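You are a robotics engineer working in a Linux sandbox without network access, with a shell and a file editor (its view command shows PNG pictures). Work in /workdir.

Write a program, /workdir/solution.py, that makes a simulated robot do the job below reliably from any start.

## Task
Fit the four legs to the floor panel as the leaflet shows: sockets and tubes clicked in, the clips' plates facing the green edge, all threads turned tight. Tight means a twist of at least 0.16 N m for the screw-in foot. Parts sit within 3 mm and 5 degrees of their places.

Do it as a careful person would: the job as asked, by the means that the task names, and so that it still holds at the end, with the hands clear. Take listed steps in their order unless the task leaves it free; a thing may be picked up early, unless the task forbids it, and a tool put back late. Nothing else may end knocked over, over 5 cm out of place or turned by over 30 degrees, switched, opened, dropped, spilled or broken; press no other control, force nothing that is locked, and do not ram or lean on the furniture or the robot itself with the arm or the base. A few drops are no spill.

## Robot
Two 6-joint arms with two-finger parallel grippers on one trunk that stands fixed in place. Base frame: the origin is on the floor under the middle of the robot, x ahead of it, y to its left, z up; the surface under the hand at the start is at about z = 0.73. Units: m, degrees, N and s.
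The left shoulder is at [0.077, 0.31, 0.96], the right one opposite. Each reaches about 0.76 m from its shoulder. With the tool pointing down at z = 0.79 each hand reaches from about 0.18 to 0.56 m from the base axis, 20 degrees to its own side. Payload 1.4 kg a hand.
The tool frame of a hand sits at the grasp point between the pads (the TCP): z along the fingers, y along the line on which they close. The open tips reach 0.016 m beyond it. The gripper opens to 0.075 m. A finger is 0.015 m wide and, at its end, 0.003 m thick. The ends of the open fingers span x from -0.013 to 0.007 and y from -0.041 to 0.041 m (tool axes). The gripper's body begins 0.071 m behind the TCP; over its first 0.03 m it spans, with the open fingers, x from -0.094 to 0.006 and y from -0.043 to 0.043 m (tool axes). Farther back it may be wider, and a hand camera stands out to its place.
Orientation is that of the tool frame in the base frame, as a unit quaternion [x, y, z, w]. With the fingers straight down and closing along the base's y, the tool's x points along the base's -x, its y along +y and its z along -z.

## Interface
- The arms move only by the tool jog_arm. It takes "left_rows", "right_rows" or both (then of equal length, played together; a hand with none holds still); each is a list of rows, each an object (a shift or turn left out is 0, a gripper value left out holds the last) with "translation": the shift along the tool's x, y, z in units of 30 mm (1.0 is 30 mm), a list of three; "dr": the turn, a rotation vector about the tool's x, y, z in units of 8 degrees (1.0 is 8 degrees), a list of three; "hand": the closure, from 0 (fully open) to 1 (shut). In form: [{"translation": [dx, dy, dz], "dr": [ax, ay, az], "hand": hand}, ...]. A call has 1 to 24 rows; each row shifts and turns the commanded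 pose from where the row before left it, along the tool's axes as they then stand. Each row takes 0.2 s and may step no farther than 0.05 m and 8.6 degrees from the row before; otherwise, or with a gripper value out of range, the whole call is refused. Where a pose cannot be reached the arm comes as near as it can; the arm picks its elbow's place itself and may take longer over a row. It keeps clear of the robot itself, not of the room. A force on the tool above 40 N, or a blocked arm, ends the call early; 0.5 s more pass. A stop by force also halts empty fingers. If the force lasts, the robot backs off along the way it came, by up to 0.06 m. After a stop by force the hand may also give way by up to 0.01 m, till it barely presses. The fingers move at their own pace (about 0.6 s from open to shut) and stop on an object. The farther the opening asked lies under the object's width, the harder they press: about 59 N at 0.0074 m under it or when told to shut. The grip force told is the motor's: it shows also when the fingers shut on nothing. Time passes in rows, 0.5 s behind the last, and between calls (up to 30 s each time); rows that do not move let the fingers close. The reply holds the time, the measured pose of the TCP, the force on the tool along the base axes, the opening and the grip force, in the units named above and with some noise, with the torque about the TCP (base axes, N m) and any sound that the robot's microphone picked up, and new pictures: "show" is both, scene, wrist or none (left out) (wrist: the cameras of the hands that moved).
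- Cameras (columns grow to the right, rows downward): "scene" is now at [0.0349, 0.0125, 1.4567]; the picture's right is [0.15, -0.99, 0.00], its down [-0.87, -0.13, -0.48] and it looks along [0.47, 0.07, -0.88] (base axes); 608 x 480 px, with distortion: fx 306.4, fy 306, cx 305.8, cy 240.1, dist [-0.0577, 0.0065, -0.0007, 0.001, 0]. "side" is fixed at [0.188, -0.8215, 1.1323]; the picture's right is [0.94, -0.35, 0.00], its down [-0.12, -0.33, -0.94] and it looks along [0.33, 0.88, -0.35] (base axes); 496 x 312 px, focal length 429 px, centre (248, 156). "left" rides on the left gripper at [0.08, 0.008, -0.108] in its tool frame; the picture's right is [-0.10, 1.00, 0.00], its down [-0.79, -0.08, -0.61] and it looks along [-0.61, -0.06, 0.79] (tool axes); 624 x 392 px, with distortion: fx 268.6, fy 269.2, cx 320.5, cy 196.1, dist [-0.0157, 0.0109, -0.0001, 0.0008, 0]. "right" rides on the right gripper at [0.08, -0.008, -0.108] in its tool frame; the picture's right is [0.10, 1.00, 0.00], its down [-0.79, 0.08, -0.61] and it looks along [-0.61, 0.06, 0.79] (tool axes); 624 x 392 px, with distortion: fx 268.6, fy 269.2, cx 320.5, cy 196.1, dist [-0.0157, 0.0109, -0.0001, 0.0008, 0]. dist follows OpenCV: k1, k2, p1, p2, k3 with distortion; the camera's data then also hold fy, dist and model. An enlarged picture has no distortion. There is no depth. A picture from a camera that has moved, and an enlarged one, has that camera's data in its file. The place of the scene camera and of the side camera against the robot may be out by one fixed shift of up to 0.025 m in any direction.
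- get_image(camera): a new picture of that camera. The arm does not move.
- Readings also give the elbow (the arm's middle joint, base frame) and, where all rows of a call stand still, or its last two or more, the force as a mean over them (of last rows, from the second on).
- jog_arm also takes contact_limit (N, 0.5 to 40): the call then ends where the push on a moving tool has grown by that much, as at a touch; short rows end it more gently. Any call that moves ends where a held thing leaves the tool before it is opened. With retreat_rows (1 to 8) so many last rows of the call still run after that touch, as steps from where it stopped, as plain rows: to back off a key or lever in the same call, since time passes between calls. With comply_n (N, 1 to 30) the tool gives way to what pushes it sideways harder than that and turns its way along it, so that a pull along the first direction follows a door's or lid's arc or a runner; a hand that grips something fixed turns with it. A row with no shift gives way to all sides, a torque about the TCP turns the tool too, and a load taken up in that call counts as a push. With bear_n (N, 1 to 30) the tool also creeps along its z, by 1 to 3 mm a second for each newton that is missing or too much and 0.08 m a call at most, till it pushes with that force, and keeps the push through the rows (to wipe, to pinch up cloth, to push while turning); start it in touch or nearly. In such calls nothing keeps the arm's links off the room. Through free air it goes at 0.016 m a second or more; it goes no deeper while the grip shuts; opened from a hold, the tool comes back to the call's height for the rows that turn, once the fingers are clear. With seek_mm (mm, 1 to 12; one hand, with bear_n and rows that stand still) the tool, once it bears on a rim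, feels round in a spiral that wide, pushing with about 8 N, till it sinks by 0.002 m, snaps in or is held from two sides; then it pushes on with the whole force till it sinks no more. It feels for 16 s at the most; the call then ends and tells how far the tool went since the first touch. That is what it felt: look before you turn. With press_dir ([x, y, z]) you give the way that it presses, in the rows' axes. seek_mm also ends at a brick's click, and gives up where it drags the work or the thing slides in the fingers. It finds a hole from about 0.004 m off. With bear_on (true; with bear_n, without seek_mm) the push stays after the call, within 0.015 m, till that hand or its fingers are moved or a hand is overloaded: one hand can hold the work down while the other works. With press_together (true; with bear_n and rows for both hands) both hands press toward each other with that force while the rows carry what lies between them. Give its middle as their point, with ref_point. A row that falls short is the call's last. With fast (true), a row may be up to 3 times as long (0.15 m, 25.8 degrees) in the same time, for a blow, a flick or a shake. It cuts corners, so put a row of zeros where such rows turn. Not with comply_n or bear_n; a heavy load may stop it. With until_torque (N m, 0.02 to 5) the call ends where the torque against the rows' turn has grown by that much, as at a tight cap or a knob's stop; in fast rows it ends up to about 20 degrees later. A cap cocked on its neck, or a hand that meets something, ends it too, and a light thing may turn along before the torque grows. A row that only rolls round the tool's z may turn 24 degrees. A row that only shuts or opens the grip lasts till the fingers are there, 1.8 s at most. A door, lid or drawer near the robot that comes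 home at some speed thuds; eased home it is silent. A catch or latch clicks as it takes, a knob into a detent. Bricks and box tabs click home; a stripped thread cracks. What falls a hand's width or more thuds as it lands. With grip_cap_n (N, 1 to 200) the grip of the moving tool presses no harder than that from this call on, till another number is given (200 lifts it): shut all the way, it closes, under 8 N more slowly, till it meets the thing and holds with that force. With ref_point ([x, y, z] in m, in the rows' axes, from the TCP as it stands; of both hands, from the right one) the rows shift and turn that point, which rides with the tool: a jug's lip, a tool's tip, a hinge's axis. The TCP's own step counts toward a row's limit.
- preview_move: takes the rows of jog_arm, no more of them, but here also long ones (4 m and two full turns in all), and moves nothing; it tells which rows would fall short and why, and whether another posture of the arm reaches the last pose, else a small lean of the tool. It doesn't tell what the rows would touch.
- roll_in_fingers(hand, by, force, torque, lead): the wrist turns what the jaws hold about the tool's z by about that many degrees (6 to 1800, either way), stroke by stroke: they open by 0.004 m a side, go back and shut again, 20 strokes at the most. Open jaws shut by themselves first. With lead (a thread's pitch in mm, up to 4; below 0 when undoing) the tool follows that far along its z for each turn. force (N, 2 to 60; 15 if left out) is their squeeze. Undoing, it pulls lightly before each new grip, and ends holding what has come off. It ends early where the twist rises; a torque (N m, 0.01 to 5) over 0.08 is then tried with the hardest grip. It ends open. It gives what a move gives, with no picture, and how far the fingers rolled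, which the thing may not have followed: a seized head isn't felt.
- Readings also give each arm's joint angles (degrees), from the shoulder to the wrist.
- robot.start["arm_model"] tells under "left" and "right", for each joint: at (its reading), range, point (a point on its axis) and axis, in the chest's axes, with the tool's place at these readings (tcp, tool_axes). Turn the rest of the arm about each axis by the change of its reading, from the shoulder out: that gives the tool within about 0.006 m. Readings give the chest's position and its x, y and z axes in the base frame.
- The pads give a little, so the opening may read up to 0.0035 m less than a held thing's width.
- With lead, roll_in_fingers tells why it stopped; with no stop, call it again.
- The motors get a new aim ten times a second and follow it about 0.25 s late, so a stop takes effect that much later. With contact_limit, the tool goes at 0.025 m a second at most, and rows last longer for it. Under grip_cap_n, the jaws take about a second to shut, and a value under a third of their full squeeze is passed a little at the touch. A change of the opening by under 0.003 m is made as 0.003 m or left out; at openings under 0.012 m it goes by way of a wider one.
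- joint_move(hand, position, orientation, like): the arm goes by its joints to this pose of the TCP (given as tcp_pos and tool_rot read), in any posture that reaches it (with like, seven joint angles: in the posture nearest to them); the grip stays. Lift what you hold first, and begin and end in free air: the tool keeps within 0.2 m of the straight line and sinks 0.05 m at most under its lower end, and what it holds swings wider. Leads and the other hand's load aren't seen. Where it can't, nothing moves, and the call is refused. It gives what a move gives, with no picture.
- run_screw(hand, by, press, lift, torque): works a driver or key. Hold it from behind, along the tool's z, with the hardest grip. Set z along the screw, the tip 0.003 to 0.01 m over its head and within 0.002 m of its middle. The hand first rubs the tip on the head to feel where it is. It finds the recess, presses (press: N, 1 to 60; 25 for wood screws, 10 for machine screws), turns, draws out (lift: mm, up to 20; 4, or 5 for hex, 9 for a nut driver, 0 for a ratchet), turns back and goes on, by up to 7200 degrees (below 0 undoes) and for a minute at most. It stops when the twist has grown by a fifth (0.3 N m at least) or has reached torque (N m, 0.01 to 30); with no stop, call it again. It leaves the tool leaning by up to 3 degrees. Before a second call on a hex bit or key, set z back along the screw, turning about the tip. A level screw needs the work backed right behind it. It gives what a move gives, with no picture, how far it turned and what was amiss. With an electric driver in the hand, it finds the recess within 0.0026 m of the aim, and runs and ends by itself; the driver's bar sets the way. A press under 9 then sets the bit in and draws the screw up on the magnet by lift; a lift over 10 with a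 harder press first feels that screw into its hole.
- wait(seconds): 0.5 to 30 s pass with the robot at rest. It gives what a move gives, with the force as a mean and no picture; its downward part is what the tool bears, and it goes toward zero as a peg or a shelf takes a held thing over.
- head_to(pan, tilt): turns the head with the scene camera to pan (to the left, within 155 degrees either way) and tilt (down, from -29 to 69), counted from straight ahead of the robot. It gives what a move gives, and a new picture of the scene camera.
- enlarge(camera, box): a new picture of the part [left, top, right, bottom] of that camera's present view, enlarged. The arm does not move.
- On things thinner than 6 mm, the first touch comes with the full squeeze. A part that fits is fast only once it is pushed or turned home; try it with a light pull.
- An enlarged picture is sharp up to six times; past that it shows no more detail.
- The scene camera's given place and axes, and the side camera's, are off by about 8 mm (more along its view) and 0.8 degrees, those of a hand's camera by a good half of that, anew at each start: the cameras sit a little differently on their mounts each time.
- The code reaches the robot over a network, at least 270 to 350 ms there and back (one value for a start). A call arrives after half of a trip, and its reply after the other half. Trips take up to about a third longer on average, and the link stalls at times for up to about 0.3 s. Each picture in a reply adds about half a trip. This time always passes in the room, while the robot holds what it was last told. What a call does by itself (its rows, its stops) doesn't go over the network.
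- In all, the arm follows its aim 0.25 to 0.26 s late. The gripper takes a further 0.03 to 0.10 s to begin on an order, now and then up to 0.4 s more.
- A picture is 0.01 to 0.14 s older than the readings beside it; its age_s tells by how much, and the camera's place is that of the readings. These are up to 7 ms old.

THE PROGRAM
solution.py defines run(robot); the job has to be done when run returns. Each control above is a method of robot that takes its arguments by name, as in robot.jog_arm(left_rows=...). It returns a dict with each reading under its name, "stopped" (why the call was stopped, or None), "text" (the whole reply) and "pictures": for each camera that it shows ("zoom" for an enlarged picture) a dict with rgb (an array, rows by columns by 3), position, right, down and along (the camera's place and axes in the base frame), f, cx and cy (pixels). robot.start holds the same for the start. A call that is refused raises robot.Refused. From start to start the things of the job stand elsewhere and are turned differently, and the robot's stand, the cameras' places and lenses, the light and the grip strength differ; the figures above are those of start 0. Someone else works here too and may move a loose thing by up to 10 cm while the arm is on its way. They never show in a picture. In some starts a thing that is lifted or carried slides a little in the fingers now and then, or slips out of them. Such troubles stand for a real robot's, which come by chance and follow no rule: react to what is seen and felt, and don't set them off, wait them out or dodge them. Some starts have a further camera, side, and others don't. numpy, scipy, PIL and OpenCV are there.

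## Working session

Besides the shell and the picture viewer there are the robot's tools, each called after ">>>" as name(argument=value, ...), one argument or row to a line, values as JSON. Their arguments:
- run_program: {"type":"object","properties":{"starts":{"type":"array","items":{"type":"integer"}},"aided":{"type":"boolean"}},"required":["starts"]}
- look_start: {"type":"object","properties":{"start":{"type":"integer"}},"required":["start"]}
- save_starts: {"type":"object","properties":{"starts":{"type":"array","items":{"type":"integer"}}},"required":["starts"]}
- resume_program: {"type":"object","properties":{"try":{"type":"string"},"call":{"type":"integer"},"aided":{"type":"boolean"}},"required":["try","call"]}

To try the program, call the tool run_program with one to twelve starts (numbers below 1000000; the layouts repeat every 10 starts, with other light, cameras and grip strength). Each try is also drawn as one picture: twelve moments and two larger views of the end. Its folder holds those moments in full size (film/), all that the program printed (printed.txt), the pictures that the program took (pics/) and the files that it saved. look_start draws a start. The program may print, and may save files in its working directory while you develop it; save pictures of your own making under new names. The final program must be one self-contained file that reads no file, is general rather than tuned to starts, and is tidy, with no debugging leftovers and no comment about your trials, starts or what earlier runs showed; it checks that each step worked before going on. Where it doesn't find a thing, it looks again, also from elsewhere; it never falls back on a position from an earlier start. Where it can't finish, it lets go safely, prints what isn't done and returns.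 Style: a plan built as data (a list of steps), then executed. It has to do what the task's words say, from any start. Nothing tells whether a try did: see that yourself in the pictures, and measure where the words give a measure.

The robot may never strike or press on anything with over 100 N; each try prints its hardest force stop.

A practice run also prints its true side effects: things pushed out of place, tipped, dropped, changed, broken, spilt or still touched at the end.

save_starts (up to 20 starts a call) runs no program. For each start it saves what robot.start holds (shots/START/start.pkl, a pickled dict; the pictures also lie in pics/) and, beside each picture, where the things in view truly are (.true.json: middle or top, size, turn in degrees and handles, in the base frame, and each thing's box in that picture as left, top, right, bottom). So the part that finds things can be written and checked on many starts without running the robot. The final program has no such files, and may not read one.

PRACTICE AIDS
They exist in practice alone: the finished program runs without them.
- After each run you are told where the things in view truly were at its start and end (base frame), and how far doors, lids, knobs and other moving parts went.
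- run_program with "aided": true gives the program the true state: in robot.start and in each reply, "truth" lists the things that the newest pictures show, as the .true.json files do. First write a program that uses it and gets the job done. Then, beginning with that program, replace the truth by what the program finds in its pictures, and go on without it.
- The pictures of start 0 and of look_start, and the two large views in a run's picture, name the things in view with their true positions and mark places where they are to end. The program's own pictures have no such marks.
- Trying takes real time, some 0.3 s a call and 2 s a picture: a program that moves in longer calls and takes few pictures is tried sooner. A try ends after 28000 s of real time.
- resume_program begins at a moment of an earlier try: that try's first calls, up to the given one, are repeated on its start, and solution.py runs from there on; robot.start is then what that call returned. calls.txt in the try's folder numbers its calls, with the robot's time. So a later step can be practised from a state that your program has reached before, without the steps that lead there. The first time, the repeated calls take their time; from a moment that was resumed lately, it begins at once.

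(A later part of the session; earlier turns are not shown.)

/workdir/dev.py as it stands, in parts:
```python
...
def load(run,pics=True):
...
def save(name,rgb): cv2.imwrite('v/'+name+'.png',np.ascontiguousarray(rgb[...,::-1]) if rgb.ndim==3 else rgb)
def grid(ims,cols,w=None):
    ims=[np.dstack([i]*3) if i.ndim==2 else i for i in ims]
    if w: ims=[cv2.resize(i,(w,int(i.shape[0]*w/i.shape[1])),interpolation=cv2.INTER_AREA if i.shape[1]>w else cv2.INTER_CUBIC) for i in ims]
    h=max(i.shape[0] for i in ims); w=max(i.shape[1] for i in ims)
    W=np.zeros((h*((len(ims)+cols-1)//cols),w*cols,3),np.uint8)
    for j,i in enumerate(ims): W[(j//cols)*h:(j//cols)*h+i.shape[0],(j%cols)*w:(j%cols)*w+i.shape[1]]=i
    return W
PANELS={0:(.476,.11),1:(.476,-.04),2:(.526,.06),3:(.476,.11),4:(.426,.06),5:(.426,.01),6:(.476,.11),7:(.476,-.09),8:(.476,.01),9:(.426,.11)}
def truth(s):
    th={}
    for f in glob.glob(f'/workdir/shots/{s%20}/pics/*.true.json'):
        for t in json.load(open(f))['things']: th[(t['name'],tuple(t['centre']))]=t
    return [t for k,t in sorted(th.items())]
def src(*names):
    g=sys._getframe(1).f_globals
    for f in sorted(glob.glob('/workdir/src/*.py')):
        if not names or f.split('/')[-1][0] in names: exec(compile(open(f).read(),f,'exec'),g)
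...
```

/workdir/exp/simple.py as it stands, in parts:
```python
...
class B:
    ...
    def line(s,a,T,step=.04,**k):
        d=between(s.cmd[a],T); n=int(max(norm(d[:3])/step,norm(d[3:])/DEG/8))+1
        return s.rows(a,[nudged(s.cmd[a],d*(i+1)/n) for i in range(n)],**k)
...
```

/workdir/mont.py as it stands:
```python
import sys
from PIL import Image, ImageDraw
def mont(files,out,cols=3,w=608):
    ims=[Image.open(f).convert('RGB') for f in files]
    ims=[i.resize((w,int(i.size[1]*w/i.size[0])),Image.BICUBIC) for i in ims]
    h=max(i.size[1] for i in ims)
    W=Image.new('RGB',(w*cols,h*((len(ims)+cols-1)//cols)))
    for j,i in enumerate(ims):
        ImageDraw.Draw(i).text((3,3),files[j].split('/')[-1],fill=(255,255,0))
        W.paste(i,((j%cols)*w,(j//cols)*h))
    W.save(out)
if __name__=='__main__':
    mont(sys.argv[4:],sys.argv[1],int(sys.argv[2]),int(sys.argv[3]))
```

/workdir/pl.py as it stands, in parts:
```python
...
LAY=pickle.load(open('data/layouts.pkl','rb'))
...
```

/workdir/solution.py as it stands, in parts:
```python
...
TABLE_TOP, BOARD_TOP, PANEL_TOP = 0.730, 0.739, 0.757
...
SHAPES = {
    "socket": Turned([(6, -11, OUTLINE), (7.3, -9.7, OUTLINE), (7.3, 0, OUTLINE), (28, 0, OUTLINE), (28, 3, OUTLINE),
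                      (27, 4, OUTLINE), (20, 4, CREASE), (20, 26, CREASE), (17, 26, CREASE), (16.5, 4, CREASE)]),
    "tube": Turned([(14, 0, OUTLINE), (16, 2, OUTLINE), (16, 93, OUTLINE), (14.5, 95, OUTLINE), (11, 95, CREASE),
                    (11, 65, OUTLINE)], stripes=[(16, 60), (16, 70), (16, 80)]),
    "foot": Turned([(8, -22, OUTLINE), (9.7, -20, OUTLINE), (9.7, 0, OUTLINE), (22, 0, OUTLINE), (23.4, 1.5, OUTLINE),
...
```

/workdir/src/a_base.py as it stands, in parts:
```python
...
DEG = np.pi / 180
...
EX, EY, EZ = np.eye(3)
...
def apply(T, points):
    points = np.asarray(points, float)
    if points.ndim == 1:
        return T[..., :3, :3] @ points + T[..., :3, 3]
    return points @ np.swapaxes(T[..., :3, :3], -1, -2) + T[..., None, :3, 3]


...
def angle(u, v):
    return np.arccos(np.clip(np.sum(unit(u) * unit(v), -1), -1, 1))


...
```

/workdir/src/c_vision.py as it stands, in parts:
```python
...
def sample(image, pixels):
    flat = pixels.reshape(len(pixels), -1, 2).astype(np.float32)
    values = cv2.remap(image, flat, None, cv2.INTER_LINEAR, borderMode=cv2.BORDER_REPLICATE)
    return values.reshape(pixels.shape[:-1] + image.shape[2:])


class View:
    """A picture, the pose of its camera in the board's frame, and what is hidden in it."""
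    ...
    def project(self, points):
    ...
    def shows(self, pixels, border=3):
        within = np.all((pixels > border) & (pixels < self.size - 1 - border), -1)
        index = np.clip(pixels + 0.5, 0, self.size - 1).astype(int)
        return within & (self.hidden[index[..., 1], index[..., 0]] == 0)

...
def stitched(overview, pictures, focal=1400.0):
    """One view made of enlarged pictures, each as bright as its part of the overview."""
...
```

View /workdir/start0/pics/000_scene.png

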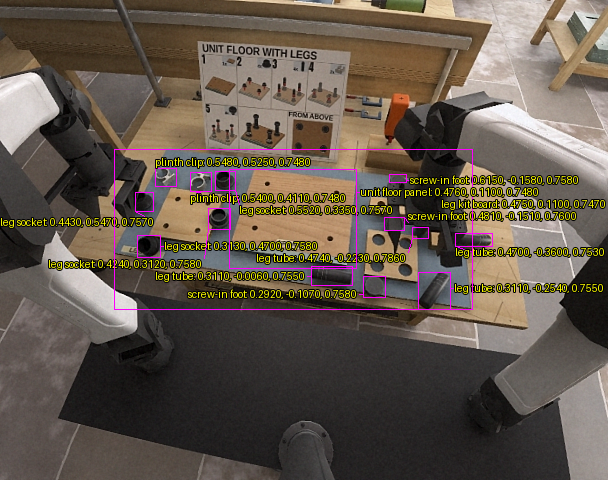

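```bash
cd /workdir && export OMP_NUM_THREADS=1 OPENBLAS_NUM_THREADS=1; cat > t.py <<'E'
from pl import *
for s in range(10):
    print(s,PANELS[s])
    for kind in ('socket','tube','foot','clip'):
        print('   ',kind[0],' | '.join('%d,%d,%d t%d a%d'%(*(apply(T,SHAPES[k].middle)*1e3).round(),round(angle(T[:3,2],EZ)/DEG),round(np.arctan2(*(T[1::-1,2] if k!='clip' else T[1::-1,0]))/DEG)) for k,T in LAY[s] if k==kind))
ims=[]
for s in (1,2,4,8):
    S,Z,cam=pickle.load(open(f'data/tiles{s}.pkl','rb')); v=stitched(View(S,cam),Z); ims.append((255*np.minimum(v.rgb/255.,1)**.7).astype(np.uint8))
save('a',grid(ims,1,1400))
E
python t.py
```

```text
load 0.4 {'socket': 68, 'tube': 225, 'foot': 144, 'clip': 174}
0 (0.476, 0.11)
    s -162,360,758 t27 a176 | -31,439,757 t0 a-164 | 78,226,757 t0 a-169 | -51,202,758 t11 a-92
    t -165,-116,755 t90 a89 | -165,-364,755 t90 a-32 | -5,-471,753 t100 a-78 | -1,-333,787 t0 a174
    f -184,-217,758 t1 a153 | 7,-262,759 t35 a170 | 140,-268,758 t1 a-178 | 132,-398,758 t1 a-176
    c 73,413,748 t0 a60 | 67,301,748 t2 a170
1 (0.476, -0.04)
    s -131,434,757 t0 a-162 | -177,353,757 t1 a-166 | -114,198,758 t26 a-101 | 35,413,757 t0 a-143
    t -86,-394,755 t90 a73 | 9,-217,755 t90 a-101 | 106,-441,755 t90 a176 | 168,-329,755 t90 a-47
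    f -155,-373,757 t1 a114 | -43,-294,758 t1 a169 | 158,-237,758 t1 a123 | -12,-433,758 t8 a-97
    c 54,207,748 t1 a-144 | 116,387,748 t1 a26
2 (0.526, 0.06)
    s -180,357,757 t0 a-167 | -99,189,758 t26 a-78 | 3,192,758 t26 a-90 | -25,402,758 t6 a92
    t -167,62,755 t90 a106 | -129,-408,756 t89 a-4 | -145,-362,755 t91 a4 | 136,-351,755 t90 a-87
    f -182,-182,757 t1 a170 | 6,-232,759 t33 a175 | 94,-418,760 t1 a45 | -31,-471,748 t1 a110
    c 110,335,749 t3 a87 | 181,267,749 t2 a87
3 (0.476, 0.11)
    s -141,349,758 t13 a179 | -95,251,760 t0 a109 | -13,197,758 t26 a-86 | -5,341,760 t0 a110
    t -178,-211,755 t90 a-123 | -180,-72,755 t90 a38 | -76,-446,755 t90 a-41 | 119,-269,755 t90 a-115
    f -154,-379,757 t0 a87 | -73,-384,757 t1 a123 | -5,-215,758 t1 a171 | 146,-400,758 t0 a-176
    c -84,423,748 t0 a-136 | 103,383,748 t2 a99
4 (0.426, 0.06)
    s -38,438,757 t0 a145 | 80,220,757 t0 a176 | -145,230,758 t26 a165 | -39,193,758 t26 a-83
    t 15,-289,755 t90 a-89 | 116,-212,755 t90 a-110 | 179,-85,755 t90 a-65 | 13,-224,787 t2 a58
    f -124,-386,757 t1 a-178 | -182,-161,757 t1 a171 | 139,-276,758 t1 a-166 | 66,-509,749 t179 a56
    c 183,32,748 t1 a-26 | 153,314,749 t3 a87
5 (0.426, 0.01)
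    s -146,403,758 t26 a126 | -174,283,757 t0 a-125 | 42,203,758 t26 a-49 | 119,223,757 t0 a-172
    t 12,-216,755 t90 a97 | 22,-452,755 t90 a-36 | -186,-279,755 t90 a-105 | 134,-427,755 t90 a-35
    f -163,-356,757 t1 a100 | -72,-358,757 t61 a-180 | -45,-452,758 t1 a-175 | 174,-302,757 t1 a131
    c -5,423,750 t4 a74 | 134,414,748 t1 a-108
6 (0.476, 0.11)
    s -95,430,757 t0 a115 | -186,120,757 t1 a-164 | -179,230,756 t0 a-168 | 157,367,757 t0 a-165
    t -177,-213,755 t90 a84 | 121,-276,756 t89 a-110 | -94,-433,755 t90 a166 | 161,-381,755 t90 a29
    f -171,-383,757 t0 a-171 | 16,-333,757 t62 a-174 | -19,-536,749 t180 a63 | 103,-476,749 t63 a-90
    c 185,76,748 t1 a27 | 72,413,748 t1 a153
7 (0.476, -0.09)
    s -176,400,757 t0 a-167 | -158,309,757 t6 a179 | -26,431,757 t0 a176 | 74,258,757 t0 a-175
    t -123,-359,756 t92 a-162 | -47,-444,755 t90 a-63 | 3,-326,787 t1 a-149 | 159,-393,755 t90 a-20
    f -167,-298,757 t1 a-175 | -166,-216,758 t1 a158 | 132,-246,758 t1 a152 | 89,-444,758 t1 a146
    c 91,409,749 t2 a3 | 184,235,748 t2 a63
8 (0.476, 0.01)
    s -159,270,756 t1 a-162 | -173,194,756 t1 a-160 | 71,427,757 t0 a107 | 176,333,757 t0 a-175
    t -173,-103,755 t89 a58 | -169,7,755 t90 a-119 | 14,-310,755 t90 a91 | 78,-440,755 t90 a-169
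    f -100,-394,758 t1 a161 | 7,-524,749 t180 a10 | 61,-226,760 t2 a155 | 141,-299,758 t1 a-150
    c 87,342,748 t1 a19 | 150,211,748 t0 a-115
9 (0.426, 0.11)
    s -157,346,758 t26 a-170 | 49,318,758 t26 a0 | 149,241,757 t0 a-179 | -5,405,757 t0 a-153
    t -188,-140,755 t90 a-130 | 118,-374,755 t90 a-94 | 129,-296,755 t90 a-47 | 80,-477,753 t99 a-73
    f -149,-352,758 t1 a132 | -58,-459,758 t1 a144 | -3,-324,758 t1 a150 | 173,-217,758 t1 a160
    c -175,206,748 t0 a-140 | 139,342,748 t2 a21
```

View /workdir/v/a.png

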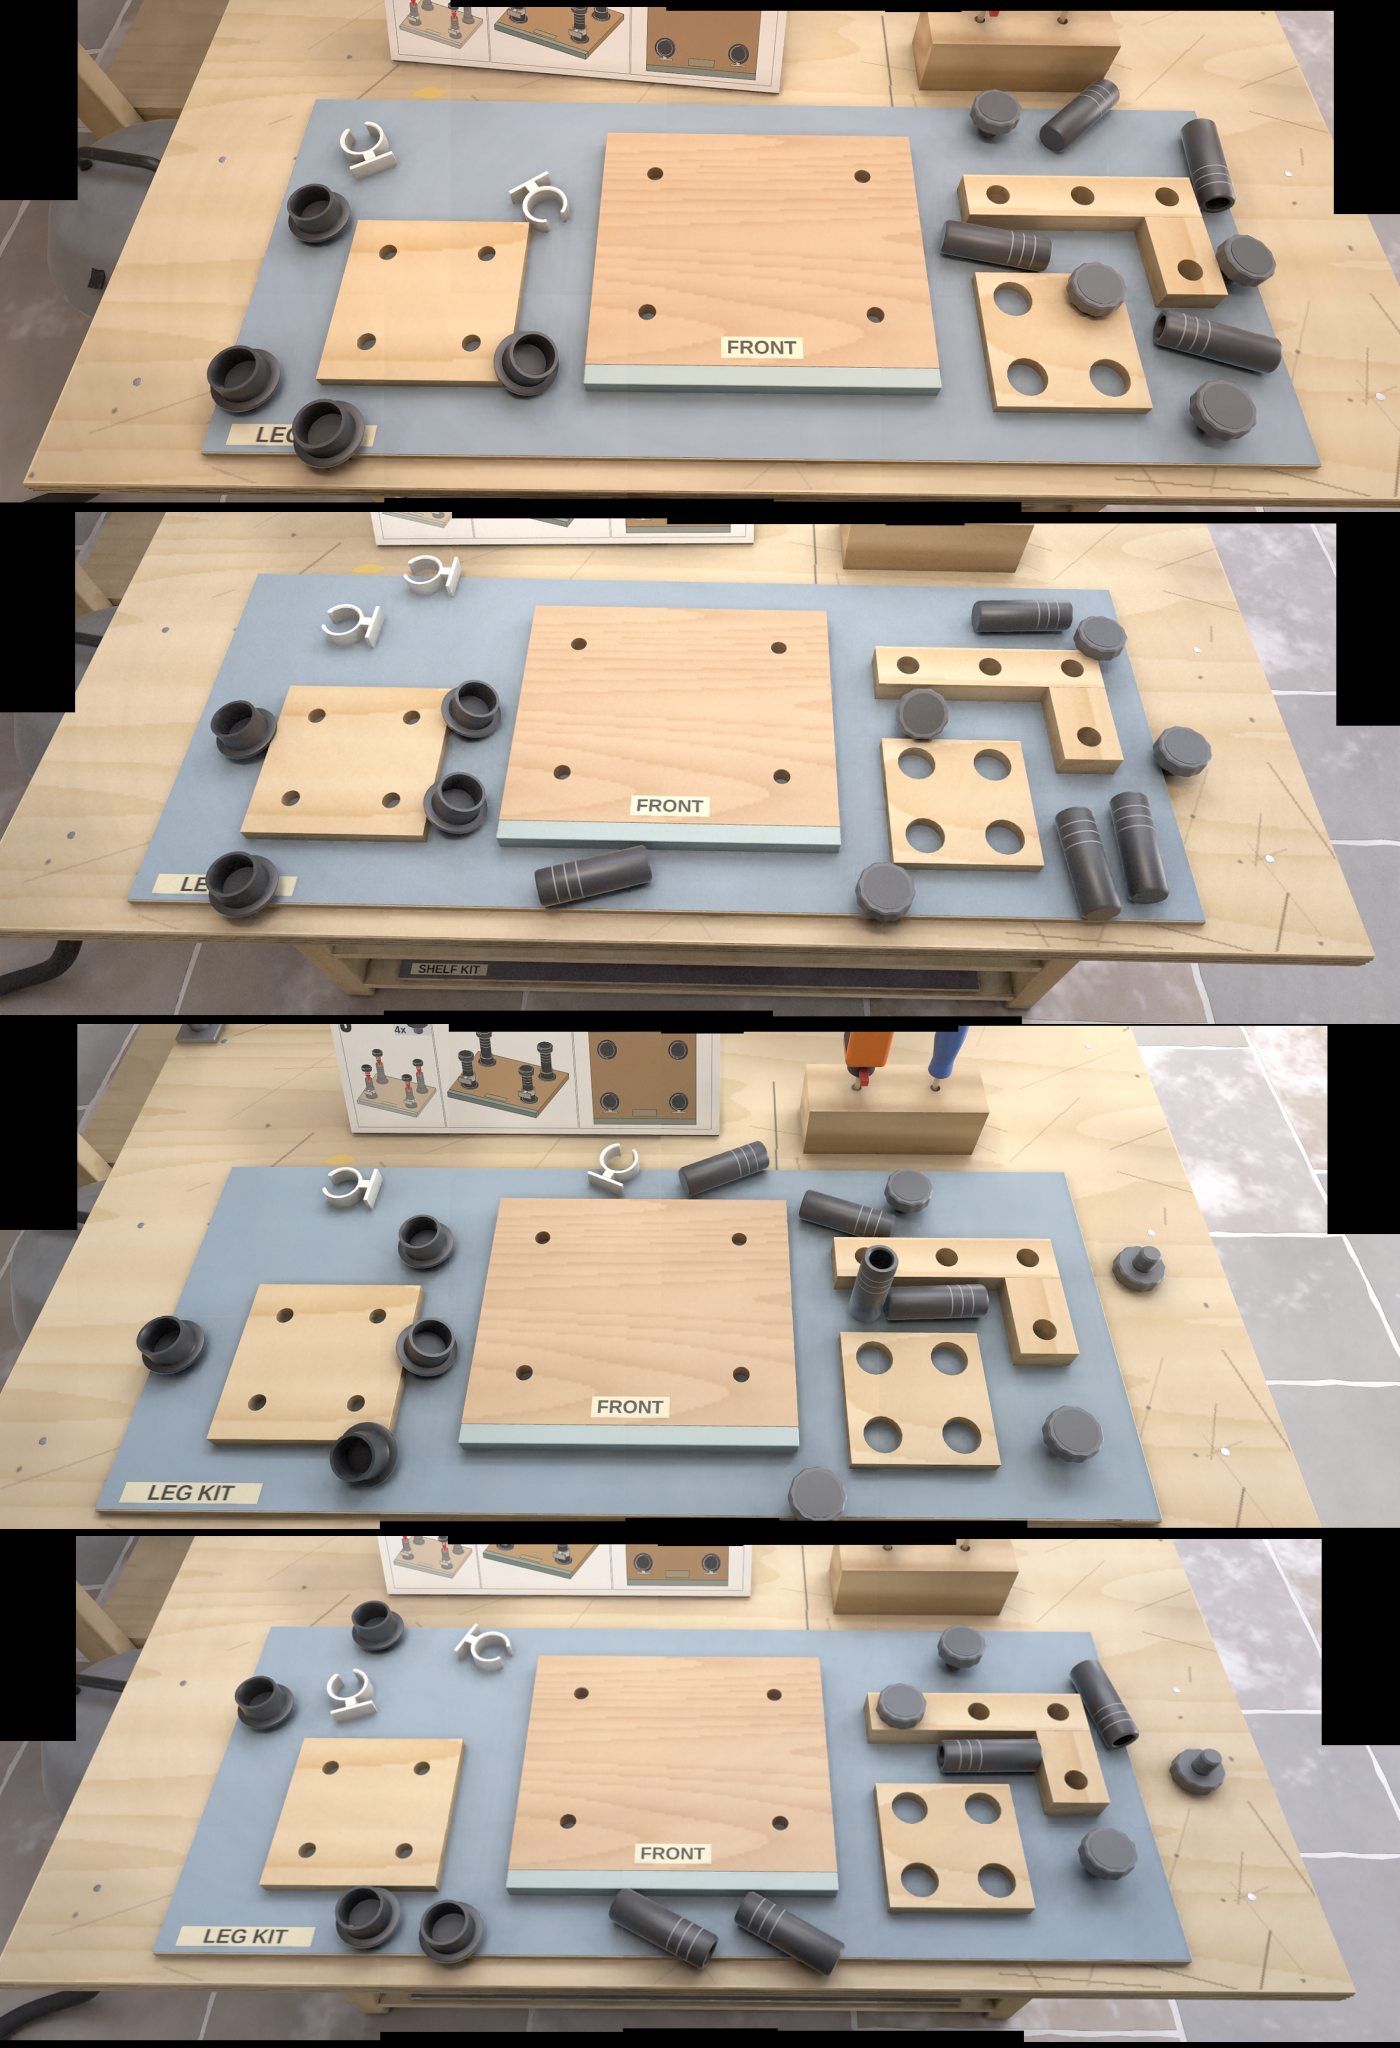

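```bash
cd /workdir && export OMP_NUM_THREADS=1 OPENBLAS_NUM_THREADS=1; cat > t.py <<'E'
from dev import *
for s in range(10):
    O=np.array([PANELS[s][0]-.001,PANELS[s][1],0])
    print(s,[(t['name'][:14],((np.array(t['centre'])-O)*1e3).round().astype(int).tolist(),(np.array(t['size'])*1e3).round().astype(int).tolist(),t.get('yaw')) for t in truth(s) if 'centre' in t and not any(k in t['name'] for k in ('leg ','foot','clip','panel'))])
E
python t.py; cut -c1-210 runs/013_start4/printed.txt | grep -v "^  fix" | head -90
```

```text
0 []
1 []
2 []
3 []
4 []
5 []
6 []
7 []
8 []
9 [('cross screwdri', [255, -311, 831], [32, 28, 190], -90.0), ('electric cross', [254, -228, 889], [42, 42, 134], -90.0)]
   part n10 socket sup 0.93 cre 0.61 moved (1.2 0.2 1.4 mm, -1.2 -2.8 -0.1 deg) at (80.6 219.0 750.3)
   at grasp (0.4 1.1 -1.0 mm, -0.2 0.0 0.0 deg)
   settled (0.4 1.1 -1.0 mm, -0.2 0.0 0.0 deg)
   shut 0.0405 51.2
   hand n15 socket sup 1.00/106 cre 0.72 moved (0.0 1.8 -0.6 mm, -0.4 0.7 0.1 deg) sd (0.2 0.1 0.2 mm, 0.4 0.3 1.5 deg) w 0.0405
   hand n18 socket sup 1.00/106 cre 0.70 moved (-0.9 0.0 -0.0 mm, -0.1 4.3 0.0 deg) sd (0.1 0.2 0.2 mm, 0.4 0.4 1.5 deg) w 0.0405
   settle 0.5 in 1 (0.35 1.49 0.70 0.70 0.55 0.55) (0.35 1.05 0.76 0.60 0.55 0.55)
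   settle 0.5 in 1
    hover n20 part-goal (1.5 -1.5 13.9) tilt 0.5 F [ 0.5 -0.6 -2.5] M [0.01, -0.05, -0.04] w 0.0405 
    touch n21 part-goal (1.0 0.6 9.9) tilt 0.3 F [-1.1  0.7  1.8] M [0.06, -0.01, 0.05] w 0.0405 
    F0 n22 part-goal (0.7 1.1 1.9) tilt 0.1 F [-0.4  0.1  2.1] M [0.05, -0.03, 0.07] w 0.0405 
        true (-65.0 -100.0 768.0) yaw -95.0{'tilt': 3, 'foot_top_z': [0.747, 0.788]}
    F6 n23 part-goal (-0.1 1.3 -0.5) tilt 0.1 F [ 1.5 -2.1  9.5] M [0.19, 0.15, 0.12] w 0.0405 
        true (-65.0 -100.0 766.0) yaw -96.0{'tilt': 3, 'foot_top_z': [0.745, 0.786]}
    F10 n24 part-goal (-0.5 1.7 -1.4) tilt 0.0 F [ 1.3 -2.4 13.1] M [0.24, 0.2, 0.04] w 0.0405 
        true (-65.0 -100.0 766.0) yaw -96.0{'tilt': 3, 'foot_top_z': [0.745, 0.786]}
    F13 n25 part-goal (-1.1 1.2 -1.8) tilt 0.2 F [-0.4  0.1 15.5] M [0.28, 0.19, 0.02] w 0.0405 
        true (-65.0 -100.0 766.0) yaw -96.0{'tilt': 3, 'foot_top_z': [0.746, 0.786]}
    F16 n26 part-goal (-1.4 1.4 -2.3) tilt 0.2 F [-0.1 -0.5 18. ] M [0.28, 0.26, 0.07] w 0.0405 
        true (-65.0 -100.0 766.0) yaw -96.0{'tilt': 3, 'foot_top_z': [0.746, 0.786]}
    F19 n27 part-goal (-1.8 0.7 -3.9) tilt 0.6 F [ 0.7 -0.4 21. ] M [0.03, 0.14, -0.04] w 0.0405 {'heard': 'snap'}
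        true (-65.0 -100.0 765.0) yaw -95.0{'tilt': 0, 'foot_top_z': [0.746, 0.783]}
    F0 n28 part-goal (0.6 0.4 -1.3) tilt 0.5 F [ 0.6 -1.6  4.7] M [-0.02, -0.02, 0.01] w 0.0405 
        true (-65.0 -100.0 765.0) yaw -95.0{'tilt': 0, 'foot_top_z': [0.746, 0.783]}
   placed n32 socket sup 0.98 cre 0.79 moved (-1.6 0.5 1.5 mm, -0.5 -1.3 0.2 deg) at (-65.4 -99.5 758.2)
CHECKPOINT 37 socket in
   part n39 tube sup 0.64 cre 0.74 moved (0.1 0.5 0.0 mm, -0.2 -0.1 0.0 deg) at (14.2 -222.7 738.5)
   at grasp (-0.2 0.8 -0.8 mm, -0.0 -0.2 -0.3 deg)
   settled (-0.2 0.8 -0.8 mm, -0.0 -0.2 -0.3 deg)
   shut 0.031 50.9
   hand n44 tube sup 0.84/107 cre 0.91 moved (0.3 1.1 -0.9 mm, 0.0 -0.4 -0.0 deg) sd (0.2 0.1 0.3 mm, 0.1 0.1 1.5 deg) w 0.031
   hand n47 tube sup 0.98/106 cre 0.82 moved (-0.1 0.1 0.3 mm, 0.1 0.3 -0.0 deg) sd (0.1 0.1 0.2 mm, 0.1 0.1 1.5 deg) w 0.031
   settle 0.0 in 4 (0.35 1.39 0.70 0.76 0.60 0.55) (0.35 1.05 0.68 0.60 0.56 0.55)
   settle 2.3 in 4
    hover n55 part-goal (3.4 2.7 26.5) tilt 1.3 F [ 1.7  1.5 -0. ] M [0.0, 0.07, 0.02] w 0.031 
    touch n56 part-goal (0.4 0.2 18.9) tilt 0.2 F [-2.1 -1.7  0.6] M [0.02, 0.02, 0.02] w 0.031 
    F0 n57 part-goal (-0.6 0.1 1.6) tilt 0.0 F [-0.4  0.6  3.2] M [-0.09, 0.03, -0.04] w 0.031 
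        true (-65.0 -100.0 810.0) yaw -49.0{'tilt': 0, 'foot_top_z': [0.762, 0.857]}
    F3 n58 part-goal (-0.8 0.3 0.8) tilt 0.2 F [-0.9 -0.3  6.6] M [-0.1, 0.0, 0.01] w 0.031 
        true (-65.0 -100.0 810.0) yaw -49.0{'tilt': 0, 'foot_top_z': [0.762, 0.857]}
    F6 n59 part-goal (-0.9 0.2 0.4) tilt 0.3 F [-1.5  0.   9.5] M [-0.11, 0.0, -0.02] w 0.031 
        true (-65.0 -101.0 810.0) yaw -49.0{'tilt': 0, 'foot_top_z': [0.762, 0.857]}
    F10 n60 part-goal (-1.0 -0.1 -0.1) tilt 0.3 F [-0.4  0.8 13.4] M [-0.11, 0.04, -0.02] w 0.031 
        true (-65.0 -100.0 810.0) yaw -49.0{'tilt': 0, 'foot_top_z': [0.762, 0.857]}
    F13 n61 part-goal (-1.2 0.1 -0.5) tilt 0.4 F [ 1.3  2.  16.9] M [-0.18, 0.05, -0.03] w 0.031 
        true (-65.0 -100.0 810.0) yaw -49.0{'tilt': 0, 'foot_top_z': [0.762, 0.857]}
    F16 n62 part-goal (-1.3 -0.2 -0.9) tilt 0.4 F [-0.4  0.6 18.6] M [-0.12, 0.02, 0.01] w 0.031 
        true (-65.0 -100.0 810.0) yaw -49.0{'tilt': 0, 'foot_top_z': [0.762, 0.857]}
    F19 n63 part-goal (-1.4 0.2 -1.6) tilt 0.4 F [-0.4  0.4 21.8] M [-0.14, 0.0, -0.02] w 0.031 
        true (-65.0 -100.0 810.0) yaw -49.0{'tilt': 0, 'foot_top_z': [0.762, 0.857]}
    F22 n64 part-goal (-2.4 -0.2 -3.2) tilt 0.5 F [-1.5  0.3 23.1] M [-0.33, -0.1, -0.05] w 0.031 {'heard': 'snap'}
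        true (-65.0 -100.0 809.0) yaw -49.0{'tilt': 0, 'foot_top_z': [0.761, 0.856]}
    F0 n65 part-goal (0.0 0.8 0.4) tilt 0.5 F [-2.2  0.4  5. ] M [-0.22, -0.22, -0.07] w 0.031 
        true (-65.0 -100.0 809.0) yaw -49.0{'tilt': 0, 'foot_top_z': [0.761, 0.856]}
   placed n69 tube sup 0.83 cre 0.74 moved (-0.1 0.6 -0.1 mm, -0.5 -0.1 -0.0 deg) at (-64.9 -99.0 760.9)
CHECKPOINT 70 tube in
   part n73 clip sup 0.75 cre 0.56 moved (-0.3 -0.5 0.7 mm, 0.1 -1.9 1.0 deg) at (192.3 27.8 740.0)
   at grasp (-0.0 0.4 -1.5 mm, 0.0 -0.1 0.0 deg)
   settled (-0.0 0.4 -1.5 mm, 0.0 -0.1 0.0 deg)
   shut 0.0395 51.1
   hand n78 clip sup 0.93/98 cre 0.62 moved (-0.3 0.6 -0.2 mm, 0.5 0.3 -0.4 deg) sd (0.3 0.2 0.2 mm, 0.3 0.3 0.4 deg) w 0.0395
CHECKPOINT 78 clip held
   hand n81 clip sup 0.94/99 cre 0.73 moved (0.1 0.0 2.1 mm, 0.7 2.4 -0.1 deg) sd (0.4 0.1 0.2 mm, 0.4 0.3 0.4 deg) w 0.0395
   settle 0.4 in 3 (0.35 1.49 0.70 0.82 0.60 0.55) (0.35 1.05 0.58 0.60 0.55 0.55)
   settle 0.4 in 0
    hover n84 part-goal (1.1 -1.4 77.1) tilt 1.2 F [ 1.6 -2.9  0.1] M [-0.03, 0.04, -0.04] w 0.0395 
    touch n85 part-goal (0.1 -0.4 70.8) tilt 0.6 F [-1.1  1.8  0.8] M [0.03, -0.02, -0.02] w 0.0395 
    z0.060 n86 part-goal (-0.2 -1.0 62.5) tilt 0.6 F [0.7 0.3 2.2] M [0.06, 0.07, -0.05] w 0.0395 
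        true (-73.0 -100.0 857.0) yaw -90.0{'tilt': 2, 'foot_top_z': [0.847, 0.867]}
    z0.040 n87 part-goal (0.1 -0.9 41.9) tilt 0.6 F [0.6 0.2 2. ] M [0.08, 0.09, -0.07] w 0.0395 
        true (-72.0 -100.0 836.0) yaw -90.0{'tilt': 2, 'foot_top_z': [0.826, 0.846]}
    z0.020 n88 part-goal (0.3 -1.4 22.7) tilt 0.5 F [0.3 0.1 2.3] M [0.1, 0.05, -0.08] w 0.0395 
        true (-72.0 -101.0 817.0) yaw -90.0{'tilt': 2, 'foot_top_z': [0.807, 0.827]}
    z0.005 n89 part-goal (-0.2 -0.7 7.9) tilt 0.5 F [0.4 0.2 2.5] M [0.05, 0.07, -0.03] w 0.0395 
        true (-72.0 -100.0 802.0) yaw -90.0{'tilt': 2, 'foot_top_z': [0.792, 0.812]}
    F0 n90 part-goal (-0.4 -1.0 1.8) tilt 0.5 F [-0.3  0.2  2. ] M [0.08, 0.01, 0.07] w 0.0395 
        true (-72.0 -100.0 796.0) yaw -90.0{'tilt': 2, 'foot_top_z': [0.786, 0.806]}
    F3 n91 part-goal (-0.6 -1.0 -1.9) tilt 0.6 F [-0.3  1.   4.3] M [0.05, 0.08, 0.04] w 0.0395 
        true (-72.0 -100.0 793.0) yaw -90.0{'tilt': 2, 'foot_top_z': [0.783, 0.802]}
    F6 n92 part-goal (-1.9 -1.5 -2.6) tilt 0.5 F [-0.9  3.   6.4] M [-0.08, 0.04, 0.06] w 0.0395 
        true (-72.0 -100.0 793.0) yaw -90.0{'tilt': 2, 'foot_top_z': [0.783, 0.802]}
    F10 n93 part-goal (-2.4 -1.1 -3.6) tilt 0.5 F [-0.6  2.  10.6] M [-0.07, 0.1, 0.08] w 0.0395 
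        true (-72.0 -100.0 793.0) yaw -90.0{'tilt': 2, 'foot_top_z': [0.783, 0.802]}
    F13 n94 part-goal (-3.4 -1.2 -4.0) tilt 0.6 F [ 0.5 -0.1 14.6] M [0.02, 0.24, 0.07] w 0.0395 
        true (-73.0 -100.0 793.0) yaw -90.0{'tilt': 2, 'foot_top_z': [0.783, 0.802]}
    F0 n95 part-goal (0.1 -0.7 -1.6) tilt 0.6 F [ 0.1 -0.4  4. ] M [-0.02, 0.11, 0.04] w 0.0395 
        true (-72.0 -100.0 793.0) yaw -90.0{'tilt': 2, 'foot_top_z': [0.783, 0.802]}
   placed n99 clip sup 0.86 cre 0.64 moved (0.2 0.6 0.1 mm, 1.2 0.6 1.9 deg) at (-63.5 -99.0 782.0)
CHECKPOINT 101 clip on
   part n103 foot sup 0.84 cre 0.76 moved (-0.9 -0.2 0.8 mm, 0.4 -1.0 0.0 deg) at (-125.0 -386.2 762.6)
```

```bash
cd /workdir && cut -c1-200 runs/015_start4/printed.txt | head -24; ls shots/1/pics shots/4/pics; python mont.py v/a.png 2 760 $(ls shots/*/pics/*side.png | head -4)
```

```text
  fix n38 t93 sup 0.90/227 surprise (0.3 -1.0 -0.6 mm, -0.0 -0.1 -0.1 deg)
   part n39 tube sup 0.70 cre 0.78 moved (-0.6 -0.1 0.4 mm, -0.9 1.0 0.0 deg) at (12.6 -223.9 739.0)
   at grasp (1.1 -0.2 -0.9 mm, 0.2 0.1 0.2 deg)
   settled (1.1 -0.2 -0.9 mm, 0.2 0.1 0.2 deg)
   shut 0.031 50.9
   hand n44 tube sup 0.88/107 cre 0.88 moved (-0.8 0.3 -0.4 mm, -0.9 -1.4 0.6 deg) sd (0.2 0.1 0.2 mm, 0.1 0.2 1.5 deg) w 0.031
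  fix n46 t106 sup 0.82/283 surprise (-0.7 0.8 0.3 mm, 0.2 -0.1 -0.0 deg)
   hand n47 tube sup 0.98/107 cre 0.84 moved (0.1 -0.0 0.0 mm, 0.1 0.7 -0.1 deg) sd (0.2 0.2 0.1 mm, 0.2 0.2 1.5 deg) w 0.031
   settle 0.5 in 4 (0.35 1.52 0.70 0.95 0.53 0.55) (0.35 1.05 0.68 0.66 0.52 0.55)
  fix n51 t113 sup 0.66/287 surprise (1.0 -1.3 0.9 mm, 0.1 0.1 -0.1 deg)
   settle 0.4 in 2
    hover n53 part-goal (1.1 1.1 25.0) tilt 0.7 F [ 1.3  1.6 -1.5] M [-0.01, 0.08, 0.03] w 0.031 
    touch n54 part-goal (-1.1 0.4 19.0) tilt 0.1 F [-1.8 -1.4  1.4] M [0.0, 0.01, -0.02] w 0.031 
CHECKPOINT 54 touch
    F6 n55 part-goal (-3.1 -1.9 -1.0) tilt 0.5 F [-0.6  1.   9.8] M [-0.22, 0.2, -0.05] w 0.031 
deg/N (0.04 2.64 2.18 5.87 -0.06 0.02)
static 15.321982954821443
    base n56 part-goal (-4.5 -2.2 -2.5) tilt 0.7 F [-2.  -0.4 14.5] M [-0.08, 0.06, -0.04] w 0.031 
rows 4
    pulse 20 x1 n57 part-goal (-4.9 -2.7 -2.5) tilt 0.7 F [-2.1 -0.5 14.4] M [-0.06, 0.03, -0.05] w 0.031 
        true (-66.0 -101.0 810.0) yaw -48.0{'tilt': 2, 'foot_top_z': [0.761, 0.858]}
rows 6
    pulse 23 x1 n58 part-goal (-3.6 -1.2 -3.7) tilt 0.6 F [-1.7 -0.4 13.3] M [-0.13, 0.09, -0.04] w 0.031 {'heard': 'snap'}
        true (-65.0 -100.0 809.0) yaw -48.0{'tilt': 0, 'foot_top_z': [0.761, 0.856]}
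shots/1/pics:
000_left.json
000_left.png
000_left.true.json
000_right.json
000_right.png
000_right.true.json
000_scene.json
000_scene.png
000_scene.true.json
000_side.json
000_side.png
000_side.true.json

shots/4/pics:
000_left.json
000_left.png
000_left.true.json
000_right.json
000_right.png
000_right.true.json
000_scene.json
000_scene.png
000_scene.true.json
000_side.json
000_side.png
000_side.true.json
```

View /workdir/v/a.png

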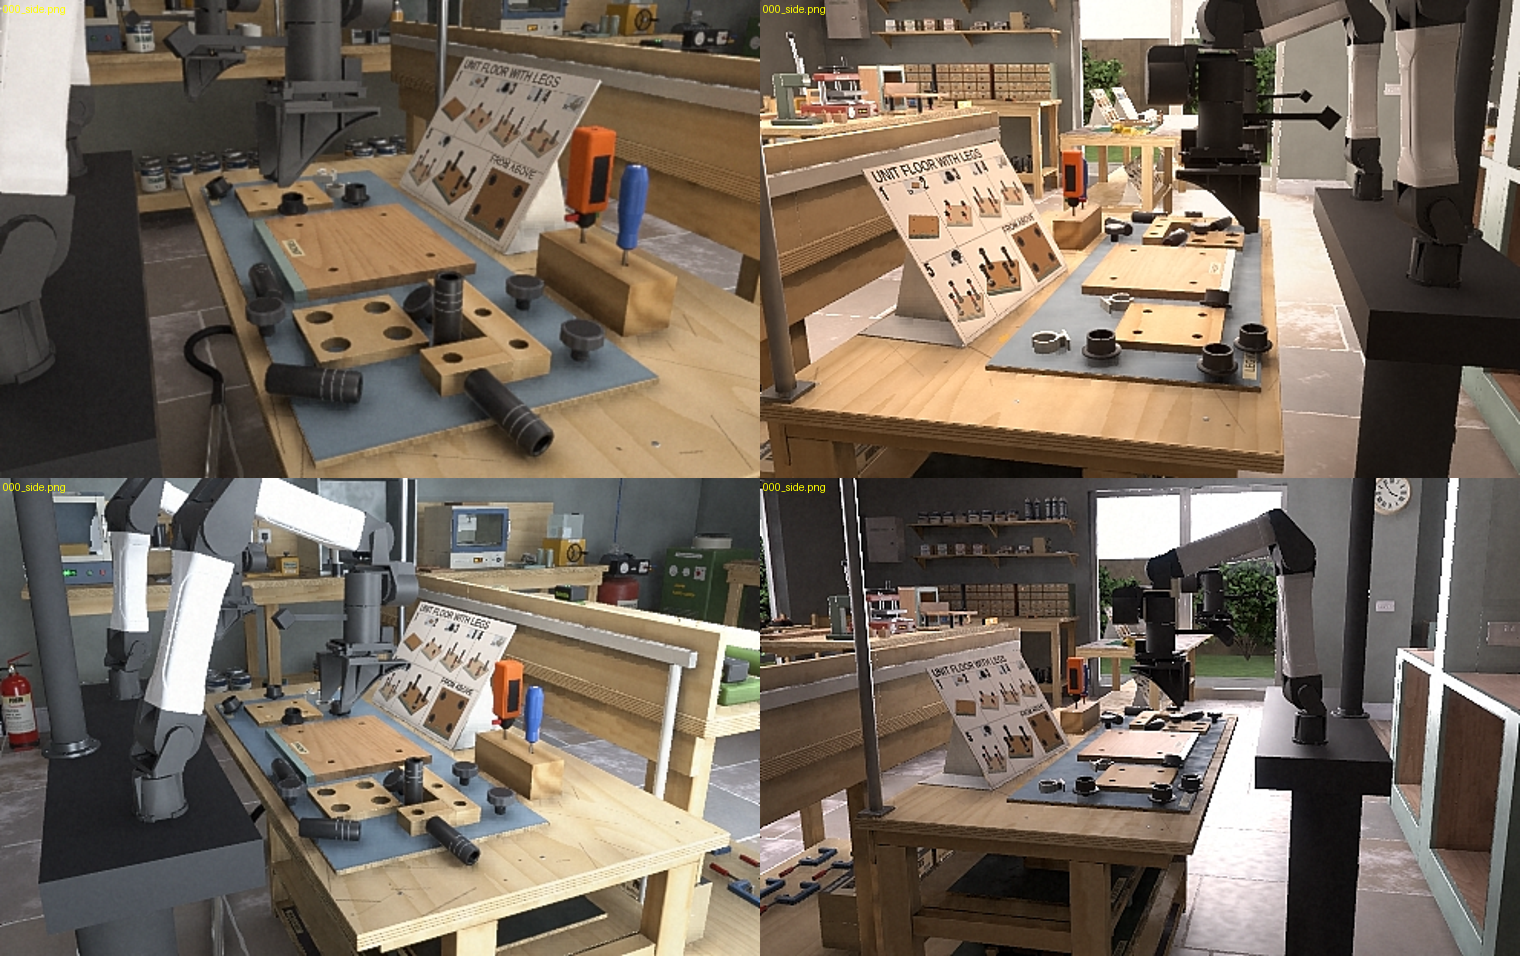

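```bash
cd /workdir && export OMP_NUM_THREADS=1 OPENBLAS_NUM_THREADS=1; cat > t.py <<'E'
from dev import *
src('a','b','c')
ims=[]
for s in range(10):
    S,Z,cam=pickle.load(open(f'data/tiles{s}.pkl','rb')); v=stitched(View(S,cam),Z); o=View(S,cam)
    xs,ys=np.arange(.34,.17,-.00066),np.arange(.48,-.48,-.00066)
    g=np.stack(np.broadcast_arrays(xs[:,None],ys,TABLE_TOP),-1)
    im=sample(v.rgb,v.project(g)); im2=sample(o.rgb,o.project(g)); m=~v.shows(v.project(g)); im[m]=im2[m]
    im=np.ascontiguousarray(np.clip(im,0,255).astype(np.uint8))
    for x in (.2,.22,.24,.26): cv2.line(im,(0,int((.34-x)/.00066)),(2000,int((.34-x)/.00066)),(255,0,0),1)
    for y in np.arange(-.4,.41,.1): cv2.line(im,(int((.48-y)/.00066),200),(int((.48-y)/.00066),260),(0,0,255),1)
    ims.append(im[70:])
save('a',grid(ims,1))
E
python t.py
```

```text
(no output)
```

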